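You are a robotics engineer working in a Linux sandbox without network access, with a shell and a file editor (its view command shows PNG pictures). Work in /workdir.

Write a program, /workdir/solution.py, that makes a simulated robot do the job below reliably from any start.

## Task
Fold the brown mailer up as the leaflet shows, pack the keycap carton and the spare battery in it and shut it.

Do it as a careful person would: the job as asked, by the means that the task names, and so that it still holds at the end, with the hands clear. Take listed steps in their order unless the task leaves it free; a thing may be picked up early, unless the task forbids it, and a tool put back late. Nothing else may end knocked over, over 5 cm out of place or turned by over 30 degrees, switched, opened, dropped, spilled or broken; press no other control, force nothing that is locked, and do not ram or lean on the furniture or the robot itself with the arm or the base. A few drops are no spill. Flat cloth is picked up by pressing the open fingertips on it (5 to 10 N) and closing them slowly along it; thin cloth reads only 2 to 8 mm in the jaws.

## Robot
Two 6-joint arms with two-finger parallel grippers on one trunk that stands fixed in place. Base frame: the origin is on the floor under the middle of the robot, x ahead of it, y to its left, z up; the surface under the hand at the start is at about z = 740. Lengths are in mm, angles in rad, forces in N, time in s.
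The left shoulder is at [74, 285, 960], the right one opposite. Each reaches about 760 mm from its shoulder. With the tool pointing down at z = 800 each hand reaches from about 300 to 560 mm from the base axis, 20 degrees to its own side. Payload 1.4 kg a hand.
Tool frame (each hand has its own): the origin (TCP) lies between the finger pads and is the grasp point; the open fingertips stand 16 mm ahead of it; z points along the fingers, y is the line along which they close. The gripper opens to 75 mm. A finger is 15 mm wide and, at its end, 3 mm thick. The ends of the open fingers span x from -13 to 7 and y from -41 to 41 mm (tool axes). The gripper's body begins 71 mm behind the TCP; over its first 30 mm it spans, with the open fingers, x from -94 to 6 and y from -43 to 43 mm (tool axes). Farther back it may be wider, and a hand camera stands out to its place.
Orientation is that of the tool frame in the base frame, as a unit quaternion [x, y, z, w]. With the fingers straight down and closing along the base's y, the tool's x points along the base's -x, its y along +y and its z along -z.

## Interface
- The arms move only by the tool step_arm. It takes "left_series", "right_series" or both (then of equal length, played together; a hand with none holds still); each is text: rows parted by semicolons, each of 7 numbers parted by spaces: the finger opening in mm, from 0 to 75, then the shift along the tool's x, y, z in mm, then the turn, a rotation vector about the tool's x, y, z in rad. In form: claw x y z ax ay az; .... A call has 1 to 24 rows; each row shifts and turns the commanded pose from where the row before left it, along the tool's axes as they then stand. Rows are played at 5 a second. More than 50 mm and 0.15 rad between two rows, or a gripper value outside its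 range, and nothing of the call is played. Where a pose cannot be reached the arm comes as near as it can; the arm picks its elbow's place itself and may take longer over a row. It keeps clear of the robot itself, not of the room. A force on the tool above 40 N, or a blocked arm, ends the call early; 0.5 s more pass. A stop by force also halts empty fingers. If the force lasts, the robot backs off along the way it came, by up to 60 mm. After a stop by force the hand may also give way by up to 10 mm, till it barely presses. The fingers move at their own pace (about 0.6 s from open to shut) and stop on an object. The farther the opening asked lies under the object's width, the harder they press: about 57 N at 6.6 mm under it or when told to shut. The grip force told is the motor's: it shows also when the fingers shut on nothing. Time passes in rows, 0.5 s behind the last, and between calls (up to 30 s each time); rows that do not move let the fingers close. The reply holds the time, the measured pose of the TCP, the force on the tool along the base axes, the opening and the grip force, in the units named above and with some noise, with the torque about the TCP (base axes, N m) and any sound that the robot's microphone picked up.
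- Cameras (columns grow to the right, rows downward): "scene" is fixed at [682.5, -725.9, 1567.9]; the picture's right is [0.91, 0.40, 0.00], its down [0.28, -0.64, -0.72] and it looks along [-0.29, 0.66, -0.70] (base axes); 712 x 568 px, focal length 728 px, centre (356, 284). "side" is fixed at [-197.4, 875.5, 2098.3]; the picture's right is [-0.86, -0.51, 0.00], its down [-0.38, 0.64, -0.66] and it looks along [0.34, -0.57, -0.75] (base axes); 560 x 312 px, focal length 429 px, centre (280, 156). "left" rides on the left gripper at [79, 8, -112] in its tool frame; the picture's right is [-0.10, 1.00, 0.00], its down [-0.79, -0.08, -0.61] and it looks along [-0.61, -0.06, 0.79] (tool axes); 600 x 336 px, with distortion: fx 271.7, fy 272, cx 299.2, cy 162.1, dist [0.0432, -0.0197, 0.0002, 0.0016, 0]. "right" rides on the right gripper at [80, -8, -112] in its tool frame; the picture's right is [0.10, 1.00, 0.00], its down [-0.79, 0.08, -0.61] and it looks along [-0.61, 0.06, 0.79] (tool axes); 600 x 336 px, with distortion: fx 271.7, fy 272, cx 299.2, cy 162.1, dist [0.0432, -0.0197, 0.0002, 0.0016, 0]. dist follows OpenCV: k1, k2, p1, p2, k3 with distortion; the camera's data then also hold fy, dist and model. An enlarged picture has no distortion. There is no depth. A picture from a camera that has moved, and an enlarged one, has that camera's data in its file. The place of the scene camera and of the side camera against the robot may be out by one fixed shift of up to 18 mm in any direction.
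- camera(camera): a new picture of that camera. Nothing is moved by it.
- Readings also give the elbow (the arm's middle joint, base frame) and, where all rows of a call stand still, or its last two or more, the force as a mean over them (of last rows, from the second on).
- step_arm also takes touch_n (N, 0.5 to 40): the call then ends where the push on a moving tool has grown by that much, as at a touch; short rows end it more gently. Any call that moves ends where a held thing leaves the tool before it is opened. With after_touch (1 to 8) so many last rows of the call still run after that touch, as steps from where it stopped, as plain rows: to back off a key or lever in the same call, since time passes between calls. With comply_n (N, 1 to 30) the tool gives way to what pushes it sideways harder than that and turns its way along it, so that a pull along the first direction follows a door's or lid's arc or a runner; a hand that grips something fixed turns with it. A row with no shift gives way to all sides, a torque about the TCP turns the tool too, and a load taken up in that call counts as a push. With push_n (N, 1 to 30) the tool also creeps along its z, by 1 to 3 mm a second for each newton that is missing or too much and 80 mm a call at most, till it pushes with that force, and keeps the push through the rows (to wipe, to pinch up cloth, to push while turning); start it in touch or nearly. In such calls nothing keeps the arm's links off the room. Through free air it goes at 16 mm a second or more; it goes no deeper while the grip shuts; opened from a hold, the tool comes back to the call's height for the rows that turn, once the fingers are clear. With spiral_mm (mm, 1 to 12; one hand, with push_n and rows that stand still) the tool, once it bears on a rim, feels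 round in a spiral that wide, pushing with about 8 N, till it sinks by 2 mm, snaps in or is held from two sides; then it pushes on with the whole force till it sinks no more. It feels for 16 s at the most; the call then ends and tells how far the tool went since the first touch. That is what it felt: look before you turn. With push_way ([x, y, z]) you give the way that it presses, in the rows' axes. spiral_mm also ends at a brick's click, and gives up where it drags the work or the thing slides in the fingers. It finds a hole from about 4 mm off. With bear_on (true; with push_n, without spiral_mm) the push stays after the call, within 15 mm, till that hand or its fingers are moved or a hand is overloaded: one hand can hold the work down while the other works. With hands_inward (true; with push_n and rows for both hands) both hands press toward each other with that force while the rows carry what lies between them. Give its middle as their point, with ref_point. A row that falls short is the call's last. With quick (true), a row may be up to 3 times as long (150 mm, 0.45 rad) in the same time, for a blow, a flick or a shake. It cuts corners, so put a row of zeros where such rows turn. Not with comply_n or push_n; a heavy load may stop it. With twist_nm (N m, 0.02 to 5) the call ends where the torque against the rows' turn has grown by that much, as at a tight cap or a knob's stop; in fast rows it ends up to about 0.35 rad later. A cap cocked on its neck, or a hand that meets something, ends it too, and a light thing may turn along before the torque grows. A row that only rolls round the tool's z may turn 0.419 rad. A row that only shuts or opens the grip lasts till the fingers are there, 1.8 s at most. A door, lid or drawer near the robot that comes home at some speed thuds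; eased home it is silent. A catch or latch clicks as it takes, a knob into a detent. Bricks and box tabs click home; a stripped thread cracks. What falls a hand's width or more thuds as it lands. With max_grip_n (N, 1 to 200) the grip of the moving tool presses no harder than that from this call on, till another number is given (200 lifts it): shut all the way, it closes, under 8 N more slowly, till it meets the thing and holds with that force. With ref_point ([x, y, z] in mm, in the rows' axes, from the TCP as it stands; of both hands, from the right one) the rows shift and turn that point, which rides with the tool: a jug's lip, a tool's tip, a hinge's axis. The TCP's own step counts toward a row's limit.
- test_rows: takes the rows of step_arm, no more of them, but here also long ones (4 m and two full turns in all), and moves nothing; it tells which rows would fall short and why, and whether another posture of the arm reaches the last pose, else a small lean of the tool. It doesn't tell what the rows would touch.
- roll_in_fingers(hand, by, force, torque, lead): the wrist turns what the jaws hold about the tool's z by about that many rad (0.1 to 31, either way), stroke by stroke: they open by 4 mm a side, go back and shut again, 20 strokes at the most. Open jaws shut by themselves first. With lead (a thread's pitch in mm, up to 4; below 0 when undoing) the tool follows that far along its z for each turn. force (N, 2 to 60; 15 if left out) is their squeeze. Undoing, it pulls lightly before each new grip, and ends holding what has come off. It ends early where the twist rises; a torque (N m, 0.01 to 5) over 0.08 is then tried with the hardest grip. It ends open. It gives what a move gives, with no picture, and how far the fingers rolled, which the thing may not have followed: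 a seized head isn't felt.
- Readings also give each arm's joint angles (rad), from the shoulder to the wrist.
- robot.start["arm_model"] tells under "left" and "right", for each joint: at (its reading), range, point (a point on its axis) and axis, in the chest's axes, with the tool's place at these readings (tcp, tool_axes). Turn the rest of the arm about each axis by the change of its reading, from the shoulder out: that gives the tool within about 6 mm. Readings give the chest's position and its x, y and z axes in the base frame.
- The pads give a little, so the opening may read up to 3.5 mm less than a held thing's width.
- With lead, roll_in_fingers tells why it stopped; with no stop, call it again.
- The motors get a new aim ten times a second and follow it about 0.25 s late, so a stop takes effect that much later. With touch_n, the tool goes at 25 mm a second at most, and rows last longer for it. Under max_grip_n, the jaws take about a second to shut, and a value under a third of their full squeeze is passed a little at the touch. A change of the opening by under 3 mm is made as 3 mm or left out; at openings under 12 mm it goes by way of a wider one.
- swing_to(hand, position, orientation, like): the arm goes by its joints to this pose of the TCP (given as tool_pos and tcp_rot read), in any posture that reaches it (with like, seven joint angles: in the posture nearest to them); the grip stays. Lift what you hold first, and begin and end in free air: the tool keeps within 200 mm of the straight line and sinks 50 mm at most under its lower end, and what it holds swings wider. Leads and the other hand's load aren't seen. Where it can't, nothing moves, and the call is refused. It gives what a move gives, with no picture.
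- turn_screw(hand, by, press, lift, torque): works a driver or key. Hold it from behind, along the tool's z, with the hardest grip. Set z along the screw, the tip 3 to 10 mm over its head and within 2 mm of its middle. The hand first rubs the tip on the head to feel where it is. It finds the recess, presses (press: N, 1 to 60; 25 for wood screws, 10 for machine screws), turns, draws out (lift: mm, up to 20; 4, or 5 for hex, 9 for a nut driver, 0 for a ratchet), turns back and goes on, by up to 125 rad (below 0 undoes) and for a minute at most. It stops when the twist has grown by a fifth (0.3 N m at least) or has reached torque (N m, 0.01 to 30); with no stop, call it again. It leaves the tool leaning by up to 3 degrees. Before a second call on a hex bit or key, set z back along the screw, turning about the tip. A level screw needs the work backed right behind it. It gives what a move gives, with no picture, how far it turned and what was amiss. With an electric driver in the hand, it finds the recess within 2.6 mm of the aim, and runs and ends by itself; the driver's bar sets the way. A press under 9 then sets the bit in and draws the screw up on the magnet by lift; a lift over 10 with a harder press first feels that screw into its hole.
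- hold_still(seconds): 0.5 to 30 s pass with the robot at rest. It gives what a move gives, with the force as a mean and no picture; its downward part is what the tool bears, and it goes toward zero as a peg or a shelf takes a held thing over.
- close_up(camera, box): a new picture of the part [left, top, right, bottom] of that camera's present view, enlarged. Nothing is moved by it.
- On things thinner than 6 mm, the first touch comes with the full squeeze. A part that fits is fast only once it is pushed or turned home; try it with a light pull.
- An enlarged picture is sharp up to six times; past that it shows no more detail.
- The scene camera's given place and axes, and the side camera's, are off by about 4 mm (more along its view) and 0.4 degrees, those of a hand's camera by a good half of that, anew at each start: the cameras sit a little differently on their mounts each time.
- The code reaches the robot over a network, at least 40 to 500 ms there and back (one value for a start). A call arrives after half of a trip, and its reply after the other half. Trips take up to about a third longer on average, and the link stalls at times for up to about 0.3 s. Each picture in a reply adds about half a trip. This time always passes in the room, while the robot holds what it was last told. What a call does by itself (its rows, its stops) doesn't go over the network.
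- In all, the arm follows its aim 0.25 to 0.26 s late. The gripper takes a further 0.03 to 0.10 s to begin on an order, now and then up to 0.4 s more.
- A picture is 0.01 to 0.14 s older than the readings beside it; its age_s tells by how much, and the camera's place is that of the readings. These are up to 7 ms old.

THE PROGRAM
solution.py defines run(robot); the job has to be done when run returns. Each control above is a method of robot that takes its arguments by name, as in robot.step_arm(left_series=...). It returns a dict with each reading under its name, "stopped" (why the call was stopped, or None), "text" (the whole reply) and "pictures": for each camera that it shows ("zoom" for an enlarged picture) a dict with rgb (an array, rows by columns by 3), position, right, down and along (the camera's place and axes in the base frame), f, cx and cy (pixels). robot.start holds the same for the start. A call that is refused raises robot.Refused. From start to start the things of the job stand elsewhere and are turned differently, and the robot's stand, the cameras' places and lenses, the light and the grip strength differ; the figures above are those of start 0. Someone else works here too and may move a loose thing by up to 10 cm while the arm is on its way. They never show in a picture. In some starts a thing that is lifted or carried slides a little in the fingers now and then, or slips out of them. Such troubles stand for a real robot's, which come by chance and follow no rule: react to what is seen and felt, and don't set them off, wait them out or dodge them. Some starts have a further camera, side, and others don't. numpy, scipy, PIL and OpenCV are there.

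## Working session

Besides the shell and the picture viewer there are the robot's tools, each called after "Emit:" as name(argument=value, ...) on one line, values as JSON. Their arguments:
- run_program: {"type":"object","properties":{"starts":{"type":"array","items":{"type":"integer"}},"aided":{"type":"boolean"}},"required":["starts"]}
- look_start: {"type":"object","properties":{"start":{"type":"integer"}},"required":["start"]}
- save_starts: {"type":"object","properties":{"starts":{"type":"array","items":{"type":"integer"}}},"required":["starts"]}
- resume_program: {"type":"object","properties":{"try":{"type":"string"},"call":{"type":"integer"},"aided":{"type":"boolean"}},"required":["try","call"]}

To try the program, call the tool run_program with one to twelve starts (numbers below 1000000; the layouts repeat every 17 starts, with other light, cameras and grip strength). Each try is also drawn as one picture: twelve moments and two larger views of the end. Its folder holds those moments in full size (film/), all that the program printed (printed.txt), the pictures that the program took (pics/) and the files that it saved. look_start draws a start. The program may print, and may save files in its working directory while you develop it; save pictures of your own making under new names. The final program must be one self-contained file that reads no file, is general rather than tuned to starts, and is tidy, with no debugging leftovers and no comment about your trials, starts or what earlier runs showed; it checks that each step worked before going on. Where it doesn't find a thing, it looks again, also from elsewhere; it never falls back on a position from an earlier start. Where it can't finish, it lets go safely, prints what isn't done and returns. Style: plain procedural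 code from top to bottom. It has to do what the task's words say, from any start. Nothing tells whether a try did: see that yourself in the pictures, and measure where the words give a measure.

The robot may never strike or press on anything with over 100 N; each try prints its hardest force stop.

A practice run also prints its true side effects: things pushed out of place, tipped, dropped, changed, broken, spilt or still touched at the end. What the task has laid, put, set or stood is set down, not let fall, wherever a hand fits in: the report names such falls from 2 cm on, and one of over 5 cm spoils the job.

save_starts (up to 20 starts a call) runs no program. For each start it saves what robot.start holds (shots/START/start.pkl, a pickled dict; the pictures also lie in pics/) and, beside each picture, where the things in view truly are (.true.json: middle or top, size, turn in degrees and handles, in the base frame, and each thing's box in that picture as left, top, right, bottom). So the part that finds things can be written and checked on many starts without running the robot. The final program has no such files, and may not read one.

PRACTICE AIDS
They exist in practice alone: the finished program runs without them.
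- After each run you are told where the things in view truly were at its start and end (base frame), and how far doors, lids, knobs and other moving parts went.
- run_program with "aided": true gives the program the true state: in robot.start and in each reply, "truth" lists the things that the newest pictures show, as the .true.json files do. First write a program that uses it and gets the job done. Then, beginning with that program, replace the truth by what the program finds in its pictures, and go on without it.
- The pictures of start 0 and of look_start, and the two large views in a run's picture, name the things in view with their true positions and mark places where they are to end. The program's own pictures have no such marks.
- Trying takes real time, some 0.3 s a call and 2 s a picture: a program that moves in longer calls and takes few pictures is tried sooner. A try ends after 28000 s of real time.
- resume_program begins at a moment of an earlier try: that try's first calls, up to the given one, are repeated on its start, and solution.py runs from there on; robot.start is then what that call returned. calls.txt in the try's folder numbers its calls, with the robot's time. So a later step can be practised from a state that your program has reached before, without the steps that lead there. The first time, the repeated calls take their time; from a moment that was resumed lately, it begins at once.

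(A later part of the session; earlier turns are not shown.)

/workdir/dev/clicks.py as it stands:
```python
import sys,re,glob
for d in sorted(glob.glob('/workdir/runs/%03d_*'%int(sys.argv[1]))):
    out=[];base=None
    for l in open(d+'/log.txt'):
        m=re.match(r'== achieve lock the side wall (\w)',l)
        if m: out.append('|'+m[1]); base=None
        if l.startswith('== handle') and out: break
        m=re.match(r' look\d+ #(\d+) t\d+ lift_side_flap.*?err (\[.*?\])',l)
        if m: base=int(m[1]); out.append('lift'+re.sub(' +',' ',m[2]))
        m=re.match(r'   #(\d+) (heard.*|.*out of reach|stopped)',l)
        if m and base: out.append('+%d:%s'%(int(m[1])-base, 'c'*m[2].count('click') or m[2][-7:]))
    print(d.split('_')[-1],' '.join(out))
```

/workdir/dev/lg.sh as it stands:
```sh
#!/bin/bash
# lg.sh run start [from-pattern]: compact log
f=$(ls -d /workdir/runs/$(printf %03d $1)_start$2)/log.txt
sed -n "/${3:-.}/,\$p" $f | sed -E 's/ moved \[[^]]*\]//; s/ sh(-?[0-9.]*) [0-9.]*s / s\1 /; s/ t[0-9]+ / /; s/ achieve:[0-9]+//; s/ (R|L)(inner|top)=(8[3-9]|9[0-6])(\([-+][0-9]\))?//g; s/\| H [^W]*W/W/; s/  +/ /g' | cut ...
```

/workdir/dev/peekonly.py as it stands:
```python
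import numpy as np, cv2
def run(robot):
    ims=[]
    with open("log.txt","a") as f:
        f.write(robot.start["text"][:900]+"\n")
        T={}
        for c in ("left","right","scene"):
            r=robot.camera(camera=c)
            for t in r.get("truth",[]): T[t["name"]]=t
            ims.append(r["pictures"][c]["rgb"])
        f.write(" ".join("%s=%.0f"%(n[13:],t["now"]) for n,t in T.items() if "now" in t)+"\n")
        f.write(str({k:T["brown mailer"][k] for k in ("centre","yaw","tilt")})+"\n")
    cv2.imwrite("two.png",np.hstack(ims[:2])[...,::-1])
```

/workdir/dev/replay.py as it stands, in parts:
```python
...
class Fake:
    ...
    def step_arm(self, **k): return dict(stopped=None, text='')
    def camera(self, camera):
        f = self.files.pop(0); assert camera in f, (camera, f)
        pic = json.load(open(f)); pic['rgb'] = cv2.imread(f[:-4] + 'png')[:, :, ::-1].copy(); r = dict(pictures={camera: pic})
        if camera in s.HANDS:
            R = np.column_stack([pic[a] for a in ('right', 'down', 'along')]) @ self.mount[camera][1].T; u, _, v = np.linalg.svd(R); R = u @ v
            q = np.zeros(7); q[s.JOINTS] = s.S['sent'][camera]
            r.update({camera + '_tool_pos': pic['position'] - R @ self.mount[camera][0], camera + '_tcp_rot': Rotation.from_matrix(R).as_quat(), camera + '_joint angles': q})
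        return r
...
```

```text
start 149: the program ran to its end; ended at 696 s after 384 calls; force stops 1, the hardest at 40 N; side effects: none; picture: runs/124_start149/film.png
truly, at the start (base frame, mm): brown mailer middle [412.0, -75.0, 741.0], turned -77.0 degrees; keycap carton middle [502.0, -425.0, 748.0], turned 17.0 degrees; brown mailer inside top [416.0, -74.0, 743.0], turned -77.0 degrees; spare battery middle [402.0, 226.0, 749.0], turned 170.0 degrees; brown mailer right front ear middle [356.0, -200.0, 741.0], turned to -0.0 degrees (shut 90.0, open 0.0); brown mailer left front ear middle [307.0, 12.0, 741.0], turned to -0.0 degrees (shut 90.0, open 0.0); brown mailer right outer wall middle [439.0, -191.0, 741.0], turned to -0.0 degrees (shut 90.0, open 0.0); brown mailer front wall middle [330.0, -94.0, 741.0], turned to 0.0 degrees (shut 90.0, open 0.0); brown mailer left wall top middle [378.0, 74.0, 741.0], turned to 0.0 degrees (shut 90.0, open 0.0); brown mailer right wall top middle [447.0, -224.0, 741.0], turned to 0.0 degrees (shut 90.0, open 0.0); brown mailer left outer wall middle [385.0, 41.0, 741.0], turned to -0.0 degrees (shut 90.0, open 0.0); brown mailer left inner wall middle [370.0, 106.0, 741.0], turned to 0.0 degrees (shut 90.0, open 0.0); brown mailer right inner wall middle [454.0, -256.0, 741.0], turned to 0.0 degrees (shut 90.0, open 0.0); brown mailer right back ear middle [518.0, -162.0, 741.0], turned to 0.0 degrees (shut 90.0, open 0.0); brown mailer left back ear middle [469.0, 50.0, 741.0], turned to 0.0 degrees (shut 90.0, open 0.0); brown mailer back wall middle [495.0, -56.0, 741.0], turned to -0.0 degrees (shut 90.0, open 0.0)
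truly, at the end (base frame, mm): brown mailer middle [385.0, 2.0, 741.0], turned -93.0 degrees; keycap carton middle [389.0, -19.0, 751.0], turned 86.0 degrees; brown mailer inside top [389.0, 2.0, 743.0], turned -93.0 degrees; brown mailer right wall top middle [381.0, -83.0, 803.0], turned to 90.0 degrees (shut 90.0, open 0.0); brown mailer left wall top middle [388.0, 87.0, 803.0], turned to 90.3 degrees (shut 90.0, open 0.0); brown mailer right lid wing middle [382.0, -76.0, 778.0], turned to 89.0 degrees (shut 90.0, open 0.0); brown mailer left lid wing middle [389.0, 79.0, 778.0], turned to 89.0 degrees (shut 90.0, open 0.0); brown mailer right outer wall middle [381.0, -87.0, 772.0], turned to 89.5 degrees (shut 90.0, open 0.0); brown mailer left front ear middle [358.0, 88.0, 771.0], turned to 89.5 degrees (shut 90.0, open 0.0); brown mailer right front ear middle [350.0, -82.0, 771.0], turned to 89.5 degrees (shut 90.0, open 0.0); brown mailer left outer wall middle [389.0, 90.0, 772.0], turned to 89.5 degrees (shut 90.0, open 0.0); brown mailer right inner wall middle [381.0, -80.0, 773.0], turned to 89.3 degrees (shut 90.0, open 0.0); brown mailer left inner wall middle [388.0, 83.0, 772.0], turned to 89.0 degrees (shut 90.0, open 0.0); brown mailer right back ear middle [411.0, -85.0, 770.0], turned to 89.5 degrees (shut 90.0, open 0.0); brown mailer left back ear middle [418.0, 86.0, 770.0], turned to 89.5 degrees (shut 90.0, open 0.0); brown mailer lid middle [385.0, 2.0, 800.0], turned to 91.5 degrees (shut 90.0, open 0.0)
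truly, parts that move: brown mailer right front ear turns from 90 (shut) to 0 (open) degrees: -0 at the start, -27.2 to 166.5 on the way, 89.5 at the end; brown mailer left front ear turns from 90 (shut) to 0 (open) degrees: -0 at the start, -27.2 to 164.3 on the way, 89.5 at the end; brown mailer right outer wall turns from 90 (shut) to 0 (open) degrees: -0 at the start, -0 to 90.5 on the way, 89.5 at the end; brown mailer front wall turns from 90 (shut) to 0 (open) degrees: 0 at the start, 0 to 146.2 on the way, 89.4 at the end; brown mailer left wall top turns from 90 (shut) to 0 (open) degrees: 0 at the start, -0.3 to 98.9 on the way, 90.3 at the end; brown mailer right wall top turns from 90 (shut) to 0 (open) degrees: 0 at the start, -0.3 to 95.8 on the way, 90 at the end; brown mailer left outer wall turns from 90 (shut) to 0 (open) degrees: -0 at the start, -0 to 90.4 on the way, 89.5 at the end; brown mailer left inner wall turns from 90 (shut) to 0 (open) degrees: 0 at the start, 0 to 109.4 on the way, 89 at the end
```

```bash
cd /workdir && python3 -W ignore dev/an.py 124
```

```text
start138 OK sh0.71 | [52] sliding the mailer: stopped in row 8 (left hand): the force on the tool passed its limit a | look19 achieve [-0.1, 0.2, -0.2] Rinner=109(-64) Rtop=70(-15) | lock the side wall R #195 x2
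start139 OK sh0.61 | 
start140 OK sh0.55 | 
start141 OK sh0.62 | #155 the left forearm leant on something, up to 10 N
start142 OK sh0.55 | 
start143 OK sh0.63 | [233] lock the side wall: stopped in row 3 (left hand): the force on the tool passed its limit a
start144 OK sh0.56 | [246] moving the carton: a finger came down on the carton | carton pack #246 x2
start145 OK sh0.75 | [30] sliding the mailer: stopped in row 14 (right hand): the force on the tool passed its limit | [30] sliding the mailer: stopped in row 18 (right hand): the force on the tool passed its limit
start146 OK sh0.71 | look12 achieve [0.1, 0.9, -0.6] Rfe=-13(+13) | look14 achieve [-0.7, 1.3, 0.2] Rfe=-13(+13) | look15 slide_mailer [1.3, 2.3, -0.5] Rfe=-13(+13) | battery pack #275 x2
start147 OK sh0.34 lid=92 | #67 right hand out of reach, approached as far as the arm can: row 1 (row 1: the arm would meet the robot's bo | [63] fold the front wall: out of reach | [63] fold the front wall: stopped in row 6 (left hand): the force on the tool passed its limit  | front wall R #63 x3 | battery pack #267 x2
start148 OK sh0.65 | 
start149 OK sh0.58 | [52] sliding the mailer: stopped in row 15 (right hand): the force on the tool passed its limit
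```

```bash
cd /workdir && W=200 dev/lg.sh 124 138 "side wall R" | cut -c1-220; W=200 dev/lg.sh 124 143 "side wall L" | cut -c1-260;  W=260 dev/lg.sh 124 147 "front wall" | cut -c1-280; W=200 dev/lg.sh 124 141 "back wall" | cut -c1-220; python3 dev/clicks.py 124; python3 dev/clicks.py 120
```

```text
== achieve lock the side wall R #195 t394
 look17 #209 lift_side_flap:1244 s0.57 box [379 0 -90] err [-0.1 0.2 0.4] back=83 Rinner=10 Rtop=11 front=87 Router=46 F -3 -0 16 / 2 -0 -2 W 158 -8 104 (-1.3 0.1 -0.2) g62 lag -3 -0 0
 look18 #215 roll_side_wall:1282 s0.53 box [378 0 -89] err [-0.8 0.9 0.9] Rinner=16 Router=87(-3) F 0 -0 19 / -0 -0 4 W 44 0 60 (0.6 -0.4 -2.2) g62 lag 5 -4 -5
 look19 #230 s0.60 box [379 0 -89] err [-0.1 0.2 -0.2] lid=-18(-2) Rinner=109(-64) Rtop=70(-15) Router=90 Rfe=90(+6) 
 #239 heard: click, click
 look20 #246 s0.69 box [381 -1 -89] err [ 0.7 -0. 0.4] lid=-18 Router=90 
== achieve lock the side wall L #246 t508
 look21 #256 lift_side_flap:1244 s0.61 box [380 -1 -89] err [ 0.5 -0.2 0.7] back=88 Louter=46 Ltop=11 Linner=10 F -2 0 15 / 2 1 -3 W 156 -7 103 (0.1 -1.5 2.4) g62 lag -5 1 -1
 look22 #262 roll_side_wall:1282 s0.62 box [379 -1 -89] err [-0.9 -0.5 0.5] Louter=86 Linner=12(+3) F 1 0 19 / 1 -1 4 W 42 0 57 (1.0 -0.7 -0.3) g62 lag 3 -4 -8
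 #271 heard: click, click
 look23 #277 s0.74 box [382 -1 -90] err [ 0.4 -0.5 0.6] Lfe=90 Louter=90 
== handle battery pack #277 t570
 item24 #280 locate:1425 battery [365.3 331.4 0. ] clar 0.74 err [ 2.5 -0. 0.3] z 9 tilt 0 
 look25 #290 pack:1544 s0.63 box [382 -1 -90] err [-0.2 -0.7 0.6] front=89 
 item26 #290 pack:1544 battery [384.5 49.9 0. ] clar 0.67 err [ 2.7 -0.5 -1.7] z 98 tilt 9 
 look27 #304 pack:1552 s0.67 box [381 1 -91] err [-0.2 -0.9 0.2] 
 item28 #304 pack:1552 battery [380.7 50.6 1. ] clar 0.73 err [-1.1 -0.8 -0.7] z 12 tilt 0 
 look29 #309 handle:1497 s0.70 box [380 1 -91] err [-0.4 -0. 0.2] 
== handle carton pack #309 t612
 item30 #312 locate:1425 carton [ 425.6 -383. 26. ] clar 0.95 err [0.8 0.6 0.3] z 8 tilt 0 
 look31 #323 pack:1544 s0.71 box [380 1 -91] err [-0.6 0. 0.3] 
 item32 #323 pack:1544 carton [379.2 -18.2 90. ] clar 0.65 err [-0.7 3.4 1.3] z 98 tilt 1 
 look33 #339 pack:1552 s0.67 box [380 2 -91] err [-0.7 0.3 0.2] 
 item34 #339 pack:1552 carton [381.2 -21.6 89. ] clar 0.52 err [-0.7 -1.1 0.3] z 11 tilt 0 
 look35 #344 handle:1497 s0.69 box [380 2 -91] err [-0.4 0.4 0.2] 
== achieve fold the lid's wing R #344 t656
 lag [ 2. -1. -2.] [ 1. -4. -2.]
 look36 #356 s0.77 box [380 2 -91] err [-0.3 0.5 0.3] Rwing=90 
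== achieve fold the lid's wing L #356 t683
 look37 #368 s0.77 box [381 2 -91] err [-0.6 0. 0.2] Lwing=91 
== achieve shut the lid L #368 t712
 look38 #381 lower_lid:1670 s0.84 box [381 1 -90] err [ 0.6 -0.2 0.3] tuck=121 lid=-27(-2) F 0 -3 -0 / -0 4 2 W 25 65 156 (-0.4 0.4 -1.8) g48 lag 1 -1 -2
 look39 #383 lower_lid:1670 s0.85 box [382 1 -90] err [ 0.8 -1.1 0.5] tuck=117 lid=-17(-3) F -1 -4 -1 / 0 4 3 W 25 51 159 (-0.7 0.3 -2.0) g43 lag 1 3 1
 look40 #385 lower_lid:1670 s0.83 box [382 1 -90] err [ 0.8 -1.1 0.5] tuck=117 lid=-10 back=90 F 1 -3 -0 / -0 4 2 W 25 34 158 (-0.7 -0.1 -2.3) g39 lag 1 3 2
 look41 #387 lower_lid:1670 s0.78 box [382 1 -90] err [ 0.8 -1.2 0.5] tuck=117 lid=-2 F 0 -3 -1 / -1 5 2 W 24 19 154 (-0.8 -0.1 -2.5) g39 lag 0 3 3
 look42 #389 lower_lid:1670 s0.80 box [382 1 -90] err [ 0.8 -1.3 0.4] tuck=117 lid=7 F -1 -2 -0 / -0 5 3 W 24 4 147 (-1.2 -0.1 -3.2) g39 lag -0 2 3
 look43 #391 lower_lid:1670 s0.82 box [381 1 -90] err [ 0.1 -1.1 0. ] tuck=119 lid=16 F -1 -3 -0 / 0 3 2 W 24 -10 136 (-1.3 -0.1 -3.7) g41 lag -0 0 1
 look44 #393 lower_lid:1670 s0.77 box [381 2 -90] err [-0.3 -0.4 -0.2] Rwing=90(+3) tuck=120(+2) lid=22 F 1 -3 -1 / 0 4 3 W 24 -16 129 (-2.4 0.0 -5.0) g41 lag -0 3 3
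 look45 #395 lower_lid:1670 s0.74 box [380 2 -90] err [-0.4 -0.1 -0.1] Rwing=90(+3) tuck=122 lid=29(-2) F -1 -2 -1 / 1 3 3 W 24 -22 120 (-2.7 0.0 -5.0) g41 lag 0 4 2
 look46 #397 lower_lid:1670 s0.65 box [381 2 -90] err [-0.1 0. 0. ] Rwing=90(+3) tuck=124 lid=36 F -0 -3 0 / -1 5 4 W 24 -28 110 (-2.2 -0.3 -4.3) g41 lag -0 4 0
 look47 #399 lower_lid:1670 s0.63 box [380 3 -90] err [-0.3 0.1 -0.1] tuck=124 lid=41 F -1 -3 -1 / 0 4 4 W 23 -32 103 (-1.8 -0.3 -4.6) g41 lag -1 3 2
 #400 stopped in row 1 (right hand): the held thing left the tool; the commanded pose is now the measured one
 look48 #402 lower_lid:1670 s0.76 box [381 3 -91] err [-0.3 -0.5 -0.2] Rwing=90(+3) tuck=124 lid=49 F 1 1 -1 / 5 -5 5 W 21 -37 95 (-1.1 -0.1 -3.0) g40 lag -3 2 1
 #403 stopped in row 1 (right hand): the held thing left the tool; the commanded pose is now the measured one
 anchored [-1. 0. -1.] [ 1. -1. -1.] -> [-1. -0. -1.] [ 1. -1. -1.]
 look49 #419 s0.71 box [376 4 -92] err [-0.6 0.4 0. ] 
The mailer is folded, packed and shut.
 peek50 #422 end box [ 0 -4] -2 F -2 -2 -0 / 2 -3 -1 W 116 -19 144 (-0.0 -0.3 0.5) g0 lag 1 1 -1
done calls 422 real 1018
== achieve lock the side wall L #233 t458
 look21 #243 lift_side_flap:1244 s0.47 box [379 -1 -89] err [ 1.9 -0.7 0.8] Linner=8 Ltop=9 Louter=48 back=88(+3) F -4 -2 16 / 2 -1 -4 W 158 -9 104 (-1.0 0.3 -0.2) g62 lag -4 -1 -0
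 look22 #249 roll_side_wall:1282 s0.44 box [379 -2 -89] err [ 2. -1.7 0.8] Linner=12(+2) Louter=86 F -0 -1 20 / -1 2 3 W 43 1 57 (1.0 -0.9 -0.2) g62 lag 4 -3 -7
 #258 heard: click, click
 #258 stopped in row 3 (left hand): the force on the tool passed its limit at 40 N (the readings are from after the stop); the commanded pose is now the measured one
 STOPAT ['fold_side_walls:1810', 'build_side:1326', 'lock_side_wall:1308'] ('l', array([ 0., 0., -0.]), array([76., 40., 24.]), 15.0) ('r', array([-1., 0., 3.]), array([-22., 6., 12.]), 0.0)
lock the side wall: stopped in row 3 (left hand): the force on the tool passed its limit at 40 N (the readings are from after the stop); the commanded pose is now the measured one
 anchored [-3. 2. -3.] [-1. -1. -2.] -> [-1. 0. -3.] [ 1. -3. 1.]
 look23 #269 s0.78 box [381 1 -91] err [-0.1 0.3 0.5] Lbe=90 Louter=90 Lfe=90 
== handle battery pack #269 t540
 item24 #272 locate:1425 battery [402.6 403.1 17. ] clar 0.76 err [-0.3 -0.7 0.1] z 9 tilt 0 
 look25 #284 pack:1544 s0.73 box [381 1 -91] err [-0.1 -0.1 0.6] front=89 
 item26 #284 pack:1544 battery [386.5 50.5 1. ] clar 0.67 err [3.7 0.7 0.1] z 99 tilt 9 
 look27 #295 pack:1552 s0.73 box [380 2 -92] err [ 0.9 -1.5 0.5] 
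 item28 #295 pack:1552 battery [381.2 52.5 0. ] clar 0.62 err [ 0.4 -1.3 -0.9] z 12 tilt 0 
 look29 #300 handle:1497 s0.77 box [380 3 -92] err [ 1.1 -0.9 0.5] 
== handle carton pack #300 t579
 item30 #303 locate:1425 carton [ 340.7 -390. -1. ] clar 0.94 err [2.8 1.2 0.1] z 8 tilt 0 
 look31 #313 pack:1544 s0.77 box [379 3 -92] err [ 0.6 -1. 0.4] 
 item32 #313 pack:1544 carton [374.4 -17.8 88. ] clar 0.69 err [0.5 0.4 0.1] z 98 tilt 1 
 look33 #327 pack:1552 s0.75 box [379 3 -92] err [ 0.5 -1. 0.3] 
 item34 #327 pack:1552 carton [377.6 -19. 87. ] clar 0.82 err [ 0.8 -1.8 -0.9] z 11 tilt 0 
 look35 #332 handle:1497 s0.80 box [380 3 -92] err [ 1. -0.7 0.5] 
== achieve fold the lid's wing R #332 t618
 look36 #344 s0.82 box [380 3 -92] err [0.4 0.3 0.6] Rwing=90 
== achieve fold the lid's wing L #344 t644
 look37 #356 s0.82 box [381 3 -92] err [ 0.7 -0.5 0.6] Lwing=90 
== achieve shut the lid L #356 t672
 look38 #369 lower_lid:1670 s0.79 box [380 3 -91] err [ 1.4 -0.6 0.7] lid=-26(-2) tuck=122 F -1 -4 -0 / -0 5 2 W 25 65 154 (-0.7 0.2 -2.3) g48 lag 1 -1 -3
 look39 #371 lower_lid:1670 s0.80 box [380 4 -91] err [ 1.3 -0.3 0.7] lid=-16 back=90 tuck=119 F 0 -3 -0 / -0 4 2 W 25 48 157 (-0.2 -0.2 -1.7) g42 lag 1 1 -2
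 look40 #373 lower_lid:1670 s0.82 box [380 4 -92] err [ 1.2 -0.1 0.6] lid=-9(-2) tuck=117 F -0 -3 -1 / 0 5 2 W 25 35 156 (-1.1 0.2 -2.1) g39 lag 1 3 0
 look41 #375 lower_lid:1670 s0.83 box [380 4 -92] err [ 1.2 -0.2 0.6] lid=-1 tuck=114 Rwing=90(+3) F -1 -3 -0 / 0 4 2 W 24 20 154 (-1.2 -0.2 -2.4) g39 lag 0 3 3
 look42 #377 lower_lid:1670 s0.76 box [380 4 -92] err [ 1. -0. 0.6] lid=8 tuck=114 Rwing=90(+3) F -0 -3 0 / 1 7 3 W 23 5 147 (-1.2 -0.5 -3.1) g39 lag -1 3 4
 look43 #379 lower_lid:1670 s0.79 box [378 4 -92] err [ 1.8 -0.5 0.7] lid=17 tuck=117 Rwing=90(+3) F -1 -4 -1 / 0 -1 2 W 24 -11 135 (-0.9 -0.6 -3.0) g41 lag 0 -1 0
 look44 #381 lower_lid:1670 s0.79 box [377 5 -93] err [ 1. -0.8 0.5] lid=22 tuck=118 Rwing=90(+3) F -0 -3 0 / 1 4 3 W 23 -15 129 (-2.1 -0.5 -4.2) g41 lag -1 4 4
 look45 #383 lower_lid:1670 s0.76 box [377 6 -92] err [ 0.7 -0.6 -0.3] lid=30 tuck=119 Rwing=90(+3) F -0 -3 -1 / 1 3 4 W 23 -22 120 (-2.0 -0.6 -4.5) g41 lag -1 4 3
 look46 #385 lower_lid:1670 s0.66 box [377 7 -92] err [ 0.7 -0.2 -0.2] lid=37 tuck=120 Rwing=90(+3) F -0 -3 -1 / 1 3 3 W 23 -28 111 (-1.7 -0.8 -4.4) g42 lag -1 4 2
 look47 #387 lower_lid:1670 s0.63 box [376 7 -92] err [ 0.5 0.2 -0.3] lid=45 tuck=118 F -0 -2 0 / 2 3 4 W 23 -35 102 (-2.2 -0.0 -5.1) g42 lag -1 1 1
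 #388 stopped in row 1 (right hand): the held thing left the tool; the commanded pose is now the measured one
 look48 #390 lower_lid:1670 s0.78 box [376 8 -93] err [0.4 0.1 0.4] lid=55 tuck=117(+2) F -0 5 1 / 2 -3 5 W 22 -41 91 (0.4 -0.8 -2.0) g40 lag -2 -2 -2
 #391 stopped in row 2 (right hand): the held thing left the tool; the commanded pose is now the measured one
 #394 stopped in row 1 (right hand): the held thing left the tool; the commanded pose is now the measured one
 anchored [-1. 1. -0.] [-2. -2. -2.] -> [-0. 0. -1.] [ 0. -2. -1.]
 look49 #408 s0.63 box [377 9 -94] err [ 0.6 -1. 0.2] 
The mailer is folded, packed and shut.
 peek50 #411 end box [-2 1] -1 F -2 -2 -1 / 1 -3 -1 W 117 -20 144 (-0.2 -0.0 0.5) g0 lag 2 0 -1
done calls 411 real 1066
== achieve fold the front wall R #63 t101
 #67 right hand out of reach, approached as far as the arm can: row 1 (row 1: the arm would meet the robot's body; short by 16.0 mm and 0.0 rad)
 anchored [0. 0. 0.] [0. 0. 0.] -> [ 1. -2. 4.] [-0. -0. 0.]
fold the front wall: out of reach
 look4 #74 s0.44 box [330 -60 -97] err [0. 0.1 0. ] Lfe=0 Rfe=0 front=0 
 look5 #85 slide_mailer:1013 s0.40 box [334 -60 -97] err [ 0.5 -0.6 -0.1] 
 look6 #95 raise_front:1118 s0.08 box [335 -62 -95] err [-1.4 0.4 -1.3] front=41 F -0 5 18 / 1 -8 -2 W 65 -95 44 (-0.6 6.0 1.5) g62 lag 10 -7 -5
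 #96 stopped in row 6 (left hand): the force on the tool passed its limit at 40 N (the readings are from after the stop); the commanded pose is now the measured one
 STOPAT ['_run_code:88', 'fold_front_and_back:1797', 'raise_front:1127'] ('l', array([ 3., -1., 1.]), array([-6., 43., 11.]), 0.0) ('r', array([ 0., -1., -1.]), array([ 60., -75., 41.]), 43.5)
fold the front wall: stopped in row 6 (left hand): the force on the tool passed its limit at 40 N (the readings are from after the stop); the commanded pose is now the measured one
 anchored [-1. -0. -1.] [5. 0. 3.] -> [-2. -1. -0.] [-2. -1. 0.]
 look7 #105 s0.44 box [342 -62 -93] err [ 1.3 -1.2 -0.2] Lfe=0 Rfe=0(-2) front=10 
 look8 #113 slide_mailer:1013 s0.41 box [337 -60 -95] err [ 0.9 -0.8 -0.1] front=10 
 look9 #123 raise_front:1118 s0.20 box [338 -60 -94] err [ 1.3 -0.8 -0.6] front=69 F -0 6 18 / 0 -3 -3 W 58 -77 49 (-1.0 3.7 0.4) g63 lag 3 11 -0
 look10 #132 s0.31 box [337 -61 -94] err [-0. -1.2 -0.4] Lfe=-12 Rfe=-12 front=87 
== achieve fold the back wall R #132 t236
 look11 #140 raise_back:1168 s0.33 box [337 -60 -94] err [ 0.4 -0.9 -0.4] back=5(-3) lid=-1(+4) front=74(+10) F -1 -0 20 / 2 -9 -0 W 111 214 44 (-0.6 -0.2 -0.4) g62 lag 3 1 2
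 #143 the left forearm leant on something, up to 5 N
 #145 the left forearm leant on something, up to 7 N
 #146 the left forearm leant on something, up to 7 N
 look12 #150 s0.23 box [340 -60 -92] err [ 0.2 -0.7 0.1] Rbe=-12(-2) lid=-21 Lbe=-12 
== slide_mailer 6 #150 t296
 look13 #159 slide_mailer:1013 s0.33 box [374 -9 -91] err [ 0.8 -0.4 -0.3] lid=-21 
 look14 #168 slide_mailer:1013 s0.31 box [377 -1 -90] err [ 1. -0.6 -0.6] 
== achieve fold the ears R #168 t331
 look15 #184 s0.33 box [377 -1 -90] err [ 1.2 -0.9 -0.6] Rbe=90 Rfe=95 
== achieve fold the ears L #184 t375
 look16 #200 s0.33 box [378 -3 -90] err [ 1.3 -2.3 -0.7] Lfe=97 Lbe=91 
== achieve lock the side wall R #200 t422
 look17 #214 lift_side_flap:1244 s0.52 box [378 -2 -90] err [ 1.9 -1.9 -0.7] Rinner=10 Rtop=11 Router=45 back=83 front=87 F -3 0 17 / 2 0 -4 W 160 -9 106 (-1.6 -0.1 -0.4) g62 lag -2 -1 2
 look18 #220 roll_side_wall:1282 s0.61 box [378 -2 -90] err [ 1.3 -0.6 -0.7] Rinner=16 Router=86 F 0 0 21 / 1 -0 4 W 42 1 61 (0.4 -0.2 -2.4) g62 lag 3 -3 -3
 #223 stopped in row 4 (right hand): the held thing left the tool; the commanded pose is now the measured one
 #227 heard: click, click
 anchored [-2. 1. -1.] [-0. -0. -0.] -> [0. 3. 1.] [-0. -0. 0.]
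 look19 #236 s0.29 box [380 -2 -89] err [ 2.4 -1.8 0.2] Router=90 lid=-18(-2) Rfe=90 
== achieve lock the side wall L #236 t504
 look20 #246 lift_side_flap:1244 s0.38 box [380 -2 -89] err [ 2.4 -1.6 0.3] Linner=10 Ltop=11 back=88(+2) Louter=46 F -1 1 16 / 2 -1 -2 W 159 -9 105 (-1.4 0.2 -0.5) g62 lag -2 -1 1
 look21 #252 roll_side_wall:1282 s0.33 box [379 -3 -89] err [ 2. -2.1 0.2] Linner=12(+3) Louter=85 F 0 1 20 / 0 0 3 W 43 1 59 (0.7 -0.7 -1.3) g62 lag 4 -3 -5
 #261 heard: click, click
 look22 #267 s0.33 box [380 -3 -90] err [ 1.3 -2.3 -0.8] Lfe=90 Louter=90 
== handle battery pack #267 t566
 item23 #270 locate:1425 battery [236.3 224.7 58. ] clar 0.90 err [ 5. 1.2 -0.4] z 9 tilt 0 
 item24 #282 locate:1425 battery [369.3 329.3 0. ] clar 0.77 err [ 7. -1.2 -0.4] z 9 tilt 0 
 lag [-4. 3. -2.] [-1. -2. -0.]
 look25 #287 handle:1497 s0.33 box [380 -3 -90] err [ 1.7 -2.3 -0.8] 
 item26 #290 locate:1425 battery [369.3 330. 0. ] clar 0.76 err [ 7. -0.5 -0.4] z 9 tilt 0 
 look27 #301 pack:1544 s0.24 box [378 -3 -90] err [-0.1 -2.5 -0.8] front=89 
 item28 #301 pack:1544 battery [384.1 47.6 -1. ] clar 0.68 err [ 3.9 -1.9 -2.4] z 99 tilt 9 
 look29 #314 pack:1552 s0.33 box [378 0 -91] err [ 0.5 -1.4 -0.4] lid=-19(-3) 
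 item30 #314 pack:1552 battery [376.5 50.2 2. ] clar 0.71 err [ 0.2 -1.3 0.6] z 12 tilt 0 
 look31 #319 handle:1497 s0.34 box [379 0 -91] err [ 1.3 -1.1 -0.6] 
== handle carton pack #319 t646
 item32 #322 locate:1425 carton [ 345.3 -380.3 53. ] clar 0.96 err [-5. -0.8 -0.4] z 8 tilt 0 
 look33 #334 pack:1544 s0.34 box [378 0 -91] err [ 0.9 -1.5 -0.6] 
 item34 #334 pack:1544 carton [372.8 -21.1 89. ] clar 0.68 err [ 0.5 0.4 -0.4] z 100 tilt 1 
 look35 #346 pack:1552 s0.35 box [378 0 -91] err [ 0.7 -1.5 -0.9] 
 item36 #346 pack:1552 carton [379.1 -21.8 89. ] clar 0.58 err [ 0.8 -2.3 -0.4] z 11 tilt 0 
 look37 #351 handle:1497 s0.35 box [379 0 -91] err [ 1.3 -1.3 -0.6] 
== achieve fold the lid's wing R #351 t690
 look38 #363 s0.38 box [379 0 -91] err [ 1.6 -1.3 -0.5] Rwing=91 
== achieve fold the lid's wing L #363 t718
 look39 #375 s0.39 box [379 0 -91] err [ 1.9 -1.3 -0.5] Lwing=89 
== achieve shut the lid L #375 t748
 look40 #388 lower_lid:1670 s0.54 box [379 1 -91] err [ 1.8 -2. -0.1] lid=-26 tuck=123 F -0 -4 -1 / -1 5 2 W 25 64 155 (-0.4 0.8 -1.9) g47 lag 1 -2 -3
 look41 #390 lower_lid:1670 s0.64 box [379 1 -91] err [ 0.9 -1.5 0.1] lid=-17 tuck=122 F -0 -3 -1 / -0 7 1 W 26 51 157 (-0.8 0.4 -2.4) g41 lag 2 3 -1
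 look42 #392 lower_lid:1670 s0.69 box [379 1 -91] err [ 0.9 -2.3 0. ] back=90 lid=-9 tuck=120 F 0 -3 -1 / -1 6 2 W 26 35 156 (-0.9 0.0 -2.0) g39 lag 2 4 -0
 look43 #394 lower_lid:1670 s0.78 box [379 1 -91] err [ 0.9 -2.2 -0.1] Rwing=90(+3) lid=-2 tuck=118 F -0 -4 -1 / -0 5 2 W 24 20 153 (-1.2 -0.0 -2.2) g39 lag 0 3 2
 look44 #396 lower_lid:1670 s0.76 box [379 1 -91] err [ 0.9 -2.1 -0.1] Rwing=90(+3) lid=7 tuck=119 F -0 -4 -1 / 0 5 2 W 24 5 146 (-2.1 0.1 -3.4) g39 lag 0 4 2
 look45 #398 lower_lid:1670 s0.77 box [378 2 -91] err [ 1.2 -1.6 -0.3] Rwing=90(+4) lid=15 tuck=118 Lwing=89(+3) F -1 -3 -2 / 1 1 2 W 23 -8 137 (-1.2 -0.5 -2.7) g42 lag -1 3 2
 look46 #400 lower_lid:1670 s0.75 box [377 3 -91] err [ 1.5 -1.9 -0.4] Rwing=90(+4) lid=22 tuck=121 F 1 -4 0 / 1 2 3 W 23 -17 128 (-1.4 -0.7 -3.1) g42 lag -1 3 2
 look47 #402 lower_lid:1670 s0.74 box [376 3 -91] err [ 1.7 -1.1 -0.4] Rwing=90(+4) lid=28 tuck=122 F -0 -3 -0 / 2 4 3 W 24 -21 121 (-2.2 -0.7 -4.4) g43 lag -0 5 3
 look48 #404 lower_lid:1670 s0.69 box [372 5 -91] err [ 2.9 -2.3 -0.6] Rwing=90(+4) lid=31 tuck=130 F -1 -3 -0 / -0 2 2 W 21 -28 111 (-0.8 -1.0 -3.7) g40 lag -3 4 2
 look49 #406 lower_lid:1670 s0.65 box [371 6 -91] err [ 1.7 -1.6 -0.6] Rwing=90(+4) lid=37 tuck=129 F -0 -2 0 / 1 3 5 W 21 -28 105 (-1.2 -0.9 -4.8) g40 lag -3 8 4
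 look50 #408 lower_lid:1670 s0.73 box [370 6 -91] err [ 2. -1.3 -0.8] Rwing=90(+4) lid=46 tuck=127 F -1 -2 -1 / -0 3 4 W 22 -34 96 (-0.9 -1.1 -4.4) g41 lag -2 5 3
 #409 stopped in row 1 (right hand): the held thing left the tool; the commanded pose is now the measured one
 anchored [-1. 0. -1.] [-2. -1. -3.] -> [-1. 0. -1.] [-1. -1. -2.]
 look51 #425 s0.34 box [368 10 -95] err [ 0.8 -1.6 -0. ] lid=92 
The mailer is folded, packed and shut.
 peek52 #428 end box [-5 -3] -3 Lbe=90 F -3 -3 -1 / 1 -1 -1 W 116 -21 143 (-0.1 0.0 0.8) g0 lag 1 -1 -2
done calls 428 real 1146
== achieve fold the back wall R #142 t227
 look13 #150 raise_back:1168 s0.77 box [342 -58 267] err [ 1.3 -0.6 -0.7] back=5 front=73(+13) F -0 1 17 / 1 -5 0 W 111 213 42 (0.0 -0.0 -0.1) g62 lag 3 0 -0
 #153 the left forearm leant on something, up to 7 N
 #155 the left forearm leant on something, up to 10 N
 #156 the left forearm leant on something, up to 9 N
 look14 #160 s0.69 box [347 -59 270] err [ 0.5 -0.8 -0. ] Lbe=-12(-2) lid=-20 Rbe=-12(-2) 
== slide_mailer 6 #160 t283
 look15 #169 slide_mailer:1013 s0.61 box [373 -9 270] err [ 0.5 -0.2 0.2] lid=-20 
 look16 #177 slide_mailer:1013 s0.59 box [375 -5 270] err [ 0.1 -0. -0.7] lid=-20 
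== achieve fold the ears R #177 t310
 look17 #193 s0.61 box [376 -5 270] err [ 0.6 -0.4 -0.7] Rfe=96 Rbe=91 
== achieve fold the ears L #193 t350
 look18 #209 s0.63 box [376 -5 270] err [ 0.3 -0.5 -0.6] Lbe=89 Lfe=97 
== achieve lock the side wall R #209 t392
 look19 #223 lift_side_flap:1244 s0.57 box [376 -6 270] err [ 0.7 -0.9 -0.6] Rinner=10 Rtop=11 Router=47 back=83 front=87 F -3 -0 14 / 2 -1 -1 W 157 -11 105 (-1.1 0.5 -0.3) g62 lag -4 -3 1
 look20 #229 roll_side_wall:1282 s0.62 box [375 -6 270] err [-0.6 -1.5 -0.7] Rinner=14 Router=85(+2) F -0 1 17 / 2 -1 4 W 42 0 61 (0.6 0.4 -2.6) g63 lag 3 -4 -3
 #232 stopped in row 4 (right hand): the held thing left the tool; the commanded pose is now the measured one
 #236 heard: click, click
 anchored [-2. 1. -4.] [-1. -0. -1.] -> [-1. 2. -1.] [-0. 0. -1.]
 look21 #245 s0.65 box [378 -5 271] err [ 0.9 -1.5 0.1] Router=90 lid=-18 Rfe=90 
== achieve lock the side wall L #245 t466
 look22 #255 lift_side_flap:1244 s0.43 box [378 -5 271] err [ 1.1 -1.5 0.3] Linner=10 Ltop=11 back=88 Louter=46 F -3 0 15 / 1 -0 -2 W 158 -9 104 (-1.0 -0.1 0.4) g63 lag -3 -1 -0
 look23 #261 roll_side_wall:1282 s0.42 box [378 -6 271] err [ 0.8 -2. 0.5] Lbe=89(-3) Louter=84 F -0 -1 19 / -0 1 3 W 44 2 59 (0.7 -0.9 -1.0) g62 lag 4 -2 -6
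 #264 stopped in row 4 (left hand): the held thing left the tool; the commanded pose is now the measured one
 #268 heard: click, click
 anchored [-1. 0. -1.] [-2. -1. -3.] -> [-1. -0. -1.] [ 1. -2. 2.]
 look24 #277 s0.73 box [379 -5 270] err [ 0. -1.6 -0.8] Louter=90 Lfe=90 
== handle battery pack #277 t526
 item25 #280 locate:1425 battery [370.7 330.6 0. ] clar 0.80 err [ 1.9 -1.6 -0.6] z 9 tilt 0 
 look26 #292 pack:1544 s0.65 box [379 -5 270] err [-0. -1.6 -0.6] front=89 
 item27 #292 pack:1544 battery [381.3 42.9 1. ] clar 0.64 err [ 3.5 -1.3 -0.6] z 99 tilt 9 
 look28 #302 pack:1552 s0.63 box [379 -5 270] err [ 0.1 -1.6 -0.7] 
 item29 #302 pack:1552 battery [378. 43.8 0. ] clar 0.69 err [-0.8 -0.4 -1.6] z 12 tilt 0 
 look30 #307 handle:1497 s0.67 box [379 -5 270] err [ 0.3 -1.5 -0.8] 
== handle carton pack #307 t560
 item31 #311 locate:1425 carton [ 446.4 -421. 83. ] clar 0.97 err [ 3.6 -0.2 0.4] z 8 tilt 0 
 look32 #324 pack:1544 s0.68 box [379 -5 270] err [-0. -1.5 -0.9] 
 item33 #324 pack:1544 carton [373.6 -23.1 91. ] clar 0.69 err [-0.2 0.7 0.4] z 99 tilt 1 
 look34 #338 pack:1552 s0.62 box [379 -5 270] err [ 0. -1.2 -1. ] 
 item35 #338 pack:1552 carton [379.4 -23.3 89. ] clar 0.84 err [-0.4 0.5 -1.6] z 11 tilt 0 
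 look36 #343 handle:1497 s0.70 box [379 -5 270] err [ 0.3 -1.2 -0.8] 
== achieve fold the lid's wing R #343 t605
 look37 #355 s0.69 box [379 -5 270] err [ 0.6 -1.1 -0.9] Rwing=90 
== achieve fold the lid's wing L #355 t630
 look38 #367 s0.68 box [379 -5 270] err [ 0.6 -1.1 -0.8] Lwing=90 
== achieve shut the lid L #367 t656
 look39 #380 lower_lid:1670 s0.70 box [380 -5 270] err [-0.2 -0.5 -0.2] tuck=118 lid=-26(-2) F -1 -3 -1 / -0 5 2 W 24 65 156 (0.8 0.4 -1.2) g48 lag 0 -1 -1
 look40 #382 lower_lid:1670 s0.75 box [380 -5 271] err [-0.1 -0.5 -0. ] tuck=114 lid=-17(-3) F -1 -3 -1 / -0 4 3 W 26 52 160 (0.2 -0.1 -2.2) g43 lag 2 4 1
 look41 #384 lower_lid:1670 s0.74 box [380 -5 271] err [-0.2 -0.5 -0. ] tuck=115 lid=-10(-2) back=90 F -1 -4 -1 / 1 5 3 W 25 35 157 (-0.4 0.2 -2.2) g39 lag 1 3 1
 look42 #386 lower_lid:1670 s0.73 box [380 -5 270] err [-0.2 -0.7 -0.1] tuck=115 lid=-2 F -0 -4 -1 / 0 4 2 W 24 19 153 (-0.6 0.2 -2.5) g39 lag 0 2 2
 look43 #388 lower_lid:1670 s0.72 box [379 -6 270] err [-0.3 -0.7 -0.1] tuck=115 lid=8 F -1 -2 -1 / 0 4 3 W 24 4 147 (-0.6 -0.1 -3.0) g39 lag 0 2 3
 look44 #390 lower_lid:1670 s0.79 box [379 -6 270] err [ 0.4 -0.7 -0.2] tuck=118 lid=16 F -0 -4 -1 / 0 3 3 W 24 -8 136 (-0.3 -0.6 -2.8) g40 lag -0 2 1
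 look45 #392 lower_lid:1670 s0.78 box [379 -5 270] err [ 0.1 -1.7 -0.3] tuck=119 lid=22 F -1 -3 -1 / 1 3 4 W 24 -16 128 (-0.9 -0.4 -2.9) g43 lag -0 3 2
 look46 #394 lower_lid:1670 s0.72 box [379 -5 270] err [ 0.1 -1.6 -0.1] tuck=120 lid=27 F -1 -3 -1 / 0 3 3 W 24 -22 120 (-1.7 -0.3 -3.9) g43 lag -0 4 3
 #395 stopped in row 2 (right hand): the held thing left the tool; the commanded pose is now the measured one
 look47 #397 lower_lid:1670 s0.65 box [377 -4 270] err [ 1.6 -2.1 -0.4] tuck=125 lid=32(-2) F -0 -0 -1 / 2 0 5 W 22 -28 110 (-0.3 -0.9 -3.3) g42 lag -2 3 1
 look48 #399 lower_lid:1670 s0.61 box [377 -4 270] err [ 1.8 -1.7 0.7] tuck=126 lid=38(-2) F 0 -1 -2 / -1 4 3 W 23 -30 104 (0.2 0.1 -2.9) g41 lag -1 6 3
 look49 #401 lower_lid:1670 s0.62 box [376 -3 270] err [ 1.1 -1.5 0.3] tuck=128 lid=41 F -1 -1 -1 / -0 3 5 W 23 -32 98 (-0.1 -0.1 -3.8) g40 lag -1 7 5
 #403 stopped in row 1 (right hand): the held thing left the tool; the commanded pose is now the measured one
 anchored [ 0. -0. -0.] [-3. -3. -3.] -> [ 0. -1. 0.] [-0. -2. -1.]
 look50 #418 s0.62 box [368 -3 267] err [ 0.2 -0.4 0. ] 
The mailer is folded, packed and shut.
 peek51 #421 end box [-1 -8] -3 F -3 -3 -1 / -0 -0 -0 W 117 -20 144 (-0.2 0.1 0.2) g0 lag 2 -0 -1
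done calls 421 real 1048
start138 |R lift[-0.1 0.2 0.4] +30:cc |L lift[ 0.5 -0.2 0.7] +15:cc
start139 |R lift[ 0.3 -0.5 -0.1] +9:stopped +13:cc |L lift[-0.3 -1.2 0.9] +9:stopped +16:cc
start140 |R lift[ 0. -0. -0.2] +9:stopped +13:cc |L lift[ 0.1 0.3 -0.5] +9:stopped +13:cc
start141 |R lift[ 0.7 -0.9 -0.6] +9:stopped +13:cc |L lift[ 1.1 -1.5 0.3] +9:stopped +13:cc
start142 |R lift[-0. -2.1 -0.1] +9:stopped +13:cc |L lift[ 0.1 -1.6 -0.2] +9:stopped +13:cc
start143 |R lift[ 2.2 0.2 -0.4] +9:stopped +13:cc |L lift[ 1.9 -0.7 0.8] +15:cc +15:stopped
start144 |R lift[-0. -0.6 0.2] +9:stopped +13:cc |L lift[-0.3 0. -0.1] +15:cc
start145 |R lift[0.2 0.7 0.2] +9:stopped +13:cc |L lift[ 1.6 -0.3 0.3] +9:stopped +12:cc
start146 |R lift[ 0.9 0.7 -0.7] +12:cc |L lift[ 1. -0.2 0.1] +12:cc
start147 |R lift[ 1.9 -1.9 -0.7] +9:stopped +13:cc |L lift[ 2.4 -1.6 0.3] +15:cc
start148 |R lift[-0.2 -0.7 -0.7] +9:stopped +12:cc |L lift[ 1.3 -1.4 -0. ] +9:stopped +12:cc
start149 |R lift[ 0.8 -0.4 -0.6] +9:stopped +13:cc |L lift[-0.4 -0.3 -0.3] +9:stopped +13:cc
start126 |R lift[1.3 0.1 0. ] +12:cc |L lift[ 1.8 0.8 -0.1] +8:stopped +11:cc
start127 |R lift[-0. -1.1 -0. ] +8:stopped +12:cc |L lift[ 1.9 -1.4 0. ] +8:stopped +11:cc
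start128 |R lift[-0.1 0.1 -0.1] +8:stopped +12:cc |L lift[ 2. -0.1 0.5] +8:stopped +15:cc
start129 |R lift[ 1.3 -0.7 -0.6] +6:stopped +72:stopped
start130 |R lift[ 1.7 -2.1 -0. ] +14:cc |L lift[ 1.4 -1.6 -1. ] +8:stopped +11:cc
start131 |R lift[-0.1 0.3 -0.1] +8:stopped +12:cc |L lift[ 1.1 -0.5 -0.5] +8:stopped +10:cc
start132 |R lift[ 0.9 -0.4 -0.4] +14:cc |L lift[ 0. -0.5 0.2] +8:stopped +11:cc
start133 |R lift[ 2.1 0. -0.8] +8:stopped +12:cc |L lift[ 0. -0.4 -0.2] +14:cc
start134 |R lift[ 1.5 -0.9 0.7] +8:stopped +12:cc |L lift[ 1.4 -0.7 0.1] +8:stopped +12:cc
start135 |R lift[-1.4 0.6 0.1] +8:stopped +12:cc |L lift[-1.5 -0.4 -0.1] +8:stopped +15:cc
start136 |R lift[ 2.1 -0.5 0.3] +8:stopped +12:cc |L lift[1.6 0. 1.1] +8:stopped +11:cc
start137 |R lift[ 1. -0. -0.7] +11:cc |L lift[ 2.3 0.2 -0.1] +8:stopped +12:cc
```

```bash
cd /workdir && grep -h "lift_side_flap" runs/124_start144/log.txt runs/124_start138/log.txt | cut -c1-60; cp dev/peekonly.py solution.py
```

```text
 look13 #160 t367 lift_side_flap:1244 sh0.51 0.2s box [376  
 look16 #192 t433 lift_side_flap:1244 sh0.50 0.2s box [378  
 look17 #209 t432 lift_side_flap:1244 sh0.57 0.2s box [379  
 look21 #256 t531 lift_side_flap:1244 sh0.61 0.2s box [380  
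```

Emit:
resume_program(try="124_start138", call=223, aided=true)

```text
start 138: the program ran to its end; ended at 463 s after 3 calls; force stops 1, the hardest at 40 N; side effects: spares box is still touched; spares box right side is still touched; spares box right inner is still touched; picture: runs/125_start138/film.png
truly, at the start (base frame, mm): brown mailer middle [425.0, -9.0, 741.0], turned -160.0 degrees; keycap carton middle [435.0, -382.0, 748.0], turned 26.0 degrees; brown mailer inside top [427.0, -13.0, 743.0], turned -160.0 degrees; spare battery middle [436.0, 187.0, 749.0], turned 63.0 degrees; test card middle [80.0, 540.0, 850.0], turned 3.0 degrees; brown mailer right lid wing middle [389.0, -201.0, 741.0], turned to 0.0 degrees (shut 90.0, open 0.0); pass stamp middle [-50.0, 640.0, 889.0], turned 0.0 degrees; bench screwdriver middle [60.0, 770.0, 865.0], turned 12.0 degrees; brown mailer tuck flap middle [509.0, -241.0, 741.0], turned to -0.0 degrees (shut 90.0, open 0.0); brown mailer right back ear middle [351.0, -124.0, 741.0], turned to 0.0 degrees (shut 90.0, open 0.0)
truly, at the end (base frame, mm): brown mailer middle [389.0, 1.0, 741.0], turned -89.0 degrees; keycap carton middle [435.0, -382.0, 748.0], turned 26.0 degrees; brown mailer inside top [393.0, 1.0, 743.0], turned -89.0 degrees; spare battery middle [373.0, 333.0, 749.0], turned 0.0 degrees; brown mailer right outer wall middle [391.0, -87.0, 772.0], turned to 90.0 degrees (shut 90.0, open 0.0); brown mailer right inner wall middle [390.0, -81.0, 775.0], turned to 111.0 degrees (shut 90.0, open 0.0); brown mailer right back ear middle [424.0, -84.0, 773.0], turned to 89.5 degrees (shut 90.0, open 0.0); brown mailer right wall top middle [391.0, -84.0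, 804.0], turned to 69.1 degrees (shut 90.0, open 0.0); brown mailer right front ear middle [358.0, -85.0, 772.0], turned to 89.5 degrees (shut 90.0, open 0.0); brown mailer left front ear middle [356.0, 83.0, 772.0], turned to 95.9 degrees (shut 90.0, open 0.0); brown mailer left back ear middle [422.0, 87.0, 773.0], turned to 88.6 degrees (shut 90.0, open 0.0); brown mailer front wall middle [333.0, 0.0, 772.0], turned to 85.9 degrees (shut 90.0, open 0.0); brown mailer back wall middle [447.0, 2.0, 772.0], turned to 83.6 degrees (shut 90.0, open 0.0); brown mailer left outer wall middle [388.0, 120.0, 742.0], turned to 0.1 degrees (shut 90.0, open 0.0); brown mailer right lid wing middle [473.0, -97.0, 850.0], turned to 0.8 degrees (shut 90.0, open 0.0); brown mailer left wall top middle [387.0, 154.0, 742.0], turned to -0.1 degrees (shut 90.0, open 0.0)
truly, parts that move: brown mailer right lid wing turns from 90 (shut) to 0 (open) degrees: 0 at the start, -0.1 to 8 on the way, 0.8 at the end; brown mailer tuck flap turns from 90 (shut) to 0 (open) degrees: -0 at the start, -1.1 to 0.1 on the way, -1.1 at the end; brown mailer right back ear turns from 90 (shut) to 0 (open) degrees: 0 at the start, -25.9 to 155.5 on the way, 89.5 at the end; brown mailer lid turns from 90 (shut) to 0 (open) degrees: -0 at the start, -41.8 to 13.9 on the way, -18 at the end; brown mailer back wall turns from 90 (shut) to 0 (open) degrees: -0 at the start, -0 to 145.8 on the way, 83.6 at the end; brown mailer right inner wall turns from 90 (shut) to 0 (open) degrees: -0 at the start, -0 to 111.5 on the way, 111 at the end; brown mailer right wall top turns from 90 (shut) to 0 (open) degrees: -0 at the start, -0.2 to 92.9 on the way, 69.1 at the end; brown mailer front wall turns from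 90 (shut) to 0 (open) degrees: 0 at the start, 0 to 144.9 on the way, 85.9 at the end
```

```bash
cd /workdir && cat runs/125_start138/log.txt; sed -n '215,226p' runs/124_start138/calls.txt
```

```text
t: 461.9
left_tool_pos: [381.8, 36.2, 759.5]
left_tcp_rot: [0.684, 0.673, -0.184, 0.216]
left_contact_force: [-0.5, 0.6, 18.7]
left_mean force: [-0.02, -0.16, 18.58]
left_wrist_torque: [0.05, 0.02, 0.04]
left_grip_width: 0.0
left_gripper_force: 42.2
left_joint angles: [0.59, 0.63, 0.0, 1.984, 0.147, 1.129, -0.909]
left_elbow: [205.9, 201.9, 1173.0]
right_tool_pos: [395.2, -76.9, 764.6]
right_tcp_rot: [0.028, 0.92, 0.031, 0.39]
right_contact_force: [-0.9, 2.9, 22.0]
right_mean force: [-1.33, 1.93, 22.07]
right_wrist_torque: [-0.29, 0.18, -0.03]
right_grip_width: 8.4
right_gripper_force: 38.3
right_joint angles: [0.716, 0.531, 0.0, 2.33, -0.403, 2.033, 0.609]
right_elbow: [176.1, -198.9, 1187.9]
right joints allow a turn about the tool's z of: [1.396, -2.443]
chest position: [-0.6, 0.2, 959.9]
chest axes: [[1.0, 0.0, 0.0006], [0.0, 1.0, -0.0001], [-0.0006, 0.0001, 1.0]]
stops so far: 1, th
right outer wall=90 right inner wall=111 right back ear=90 right wall top=69 right front ear=90 left front ear=96 left back ear=89 front wall=86 back wall=84 left outer wall=0 right lid wing=1 left wall top=-0
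{'centre': [389.0, 1.0, 741.0], 'yaw': -89.0, 'tilt': 0}
215 445.9 s camera
216 448.9 s step_arm
217 451.0 s step_arm
218 452.5 s step_arm
219 454.2 s step_arm
220 456.1 s step_arm
221 458.1 s step_arm
222 460.0 s step_arm
223 461.9 s step_arm
224 464.4 s step_arm
225 467.5 s step_arm
226 469.9 s step_arm
```

```bash
cd /workdir && cat > solution.py <<'E'
def run(robot):
    f=open("log.txt","a")
    def go(tag,g,n=3,**k):
        r=robot.step_arm(right_series=";".join(["%.1f 0 0 0 0 0 0"%g]*n),**k)
        T={t["name"][13:]:t.get("now") for t in robot.camera(camera="right").get("truth",[])}
        f.write("%s g%.1f -> t%.1f w%.1f F%.1f fz%.1f %s %s top %s inner %s\n"%(tag,g,r["t"],r["right_grip_width"],r["right_gripper_force"],r["right_contact_force"][2],r["stopped"],r.get("heard"),T.get("right wall top"),T.get("right inner wall")))
    f.write("start w%.1f F%.1f\n"%(robot.start["right_grip_width"],robot.start["right_gripper_force"]))
    go("same",0); go("lim5",0,max_grip_n=5); go("lim8",0,max_grip_n=8); go("lim15",0,max_grip_n=15)
    go("g4",4,max_grip_n=200); go("g8",8); go("g0",0); go("lim3",0,6,max_grip_n=3)
    go("g0",0,max_grip_n=200); go("g9",9,6); go("g0",0); go("g10",10,6); go("g0",0); go("g11",11,6);  go("g15",15,4); go("g0lim",0,8,max_grip_n=5); go("g15",15,4,max_grip_n=200); go("g0",0,5); go("lim3",0,6,max_grip_n=3)
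    f.close()
E
```

```text
(no output)
```

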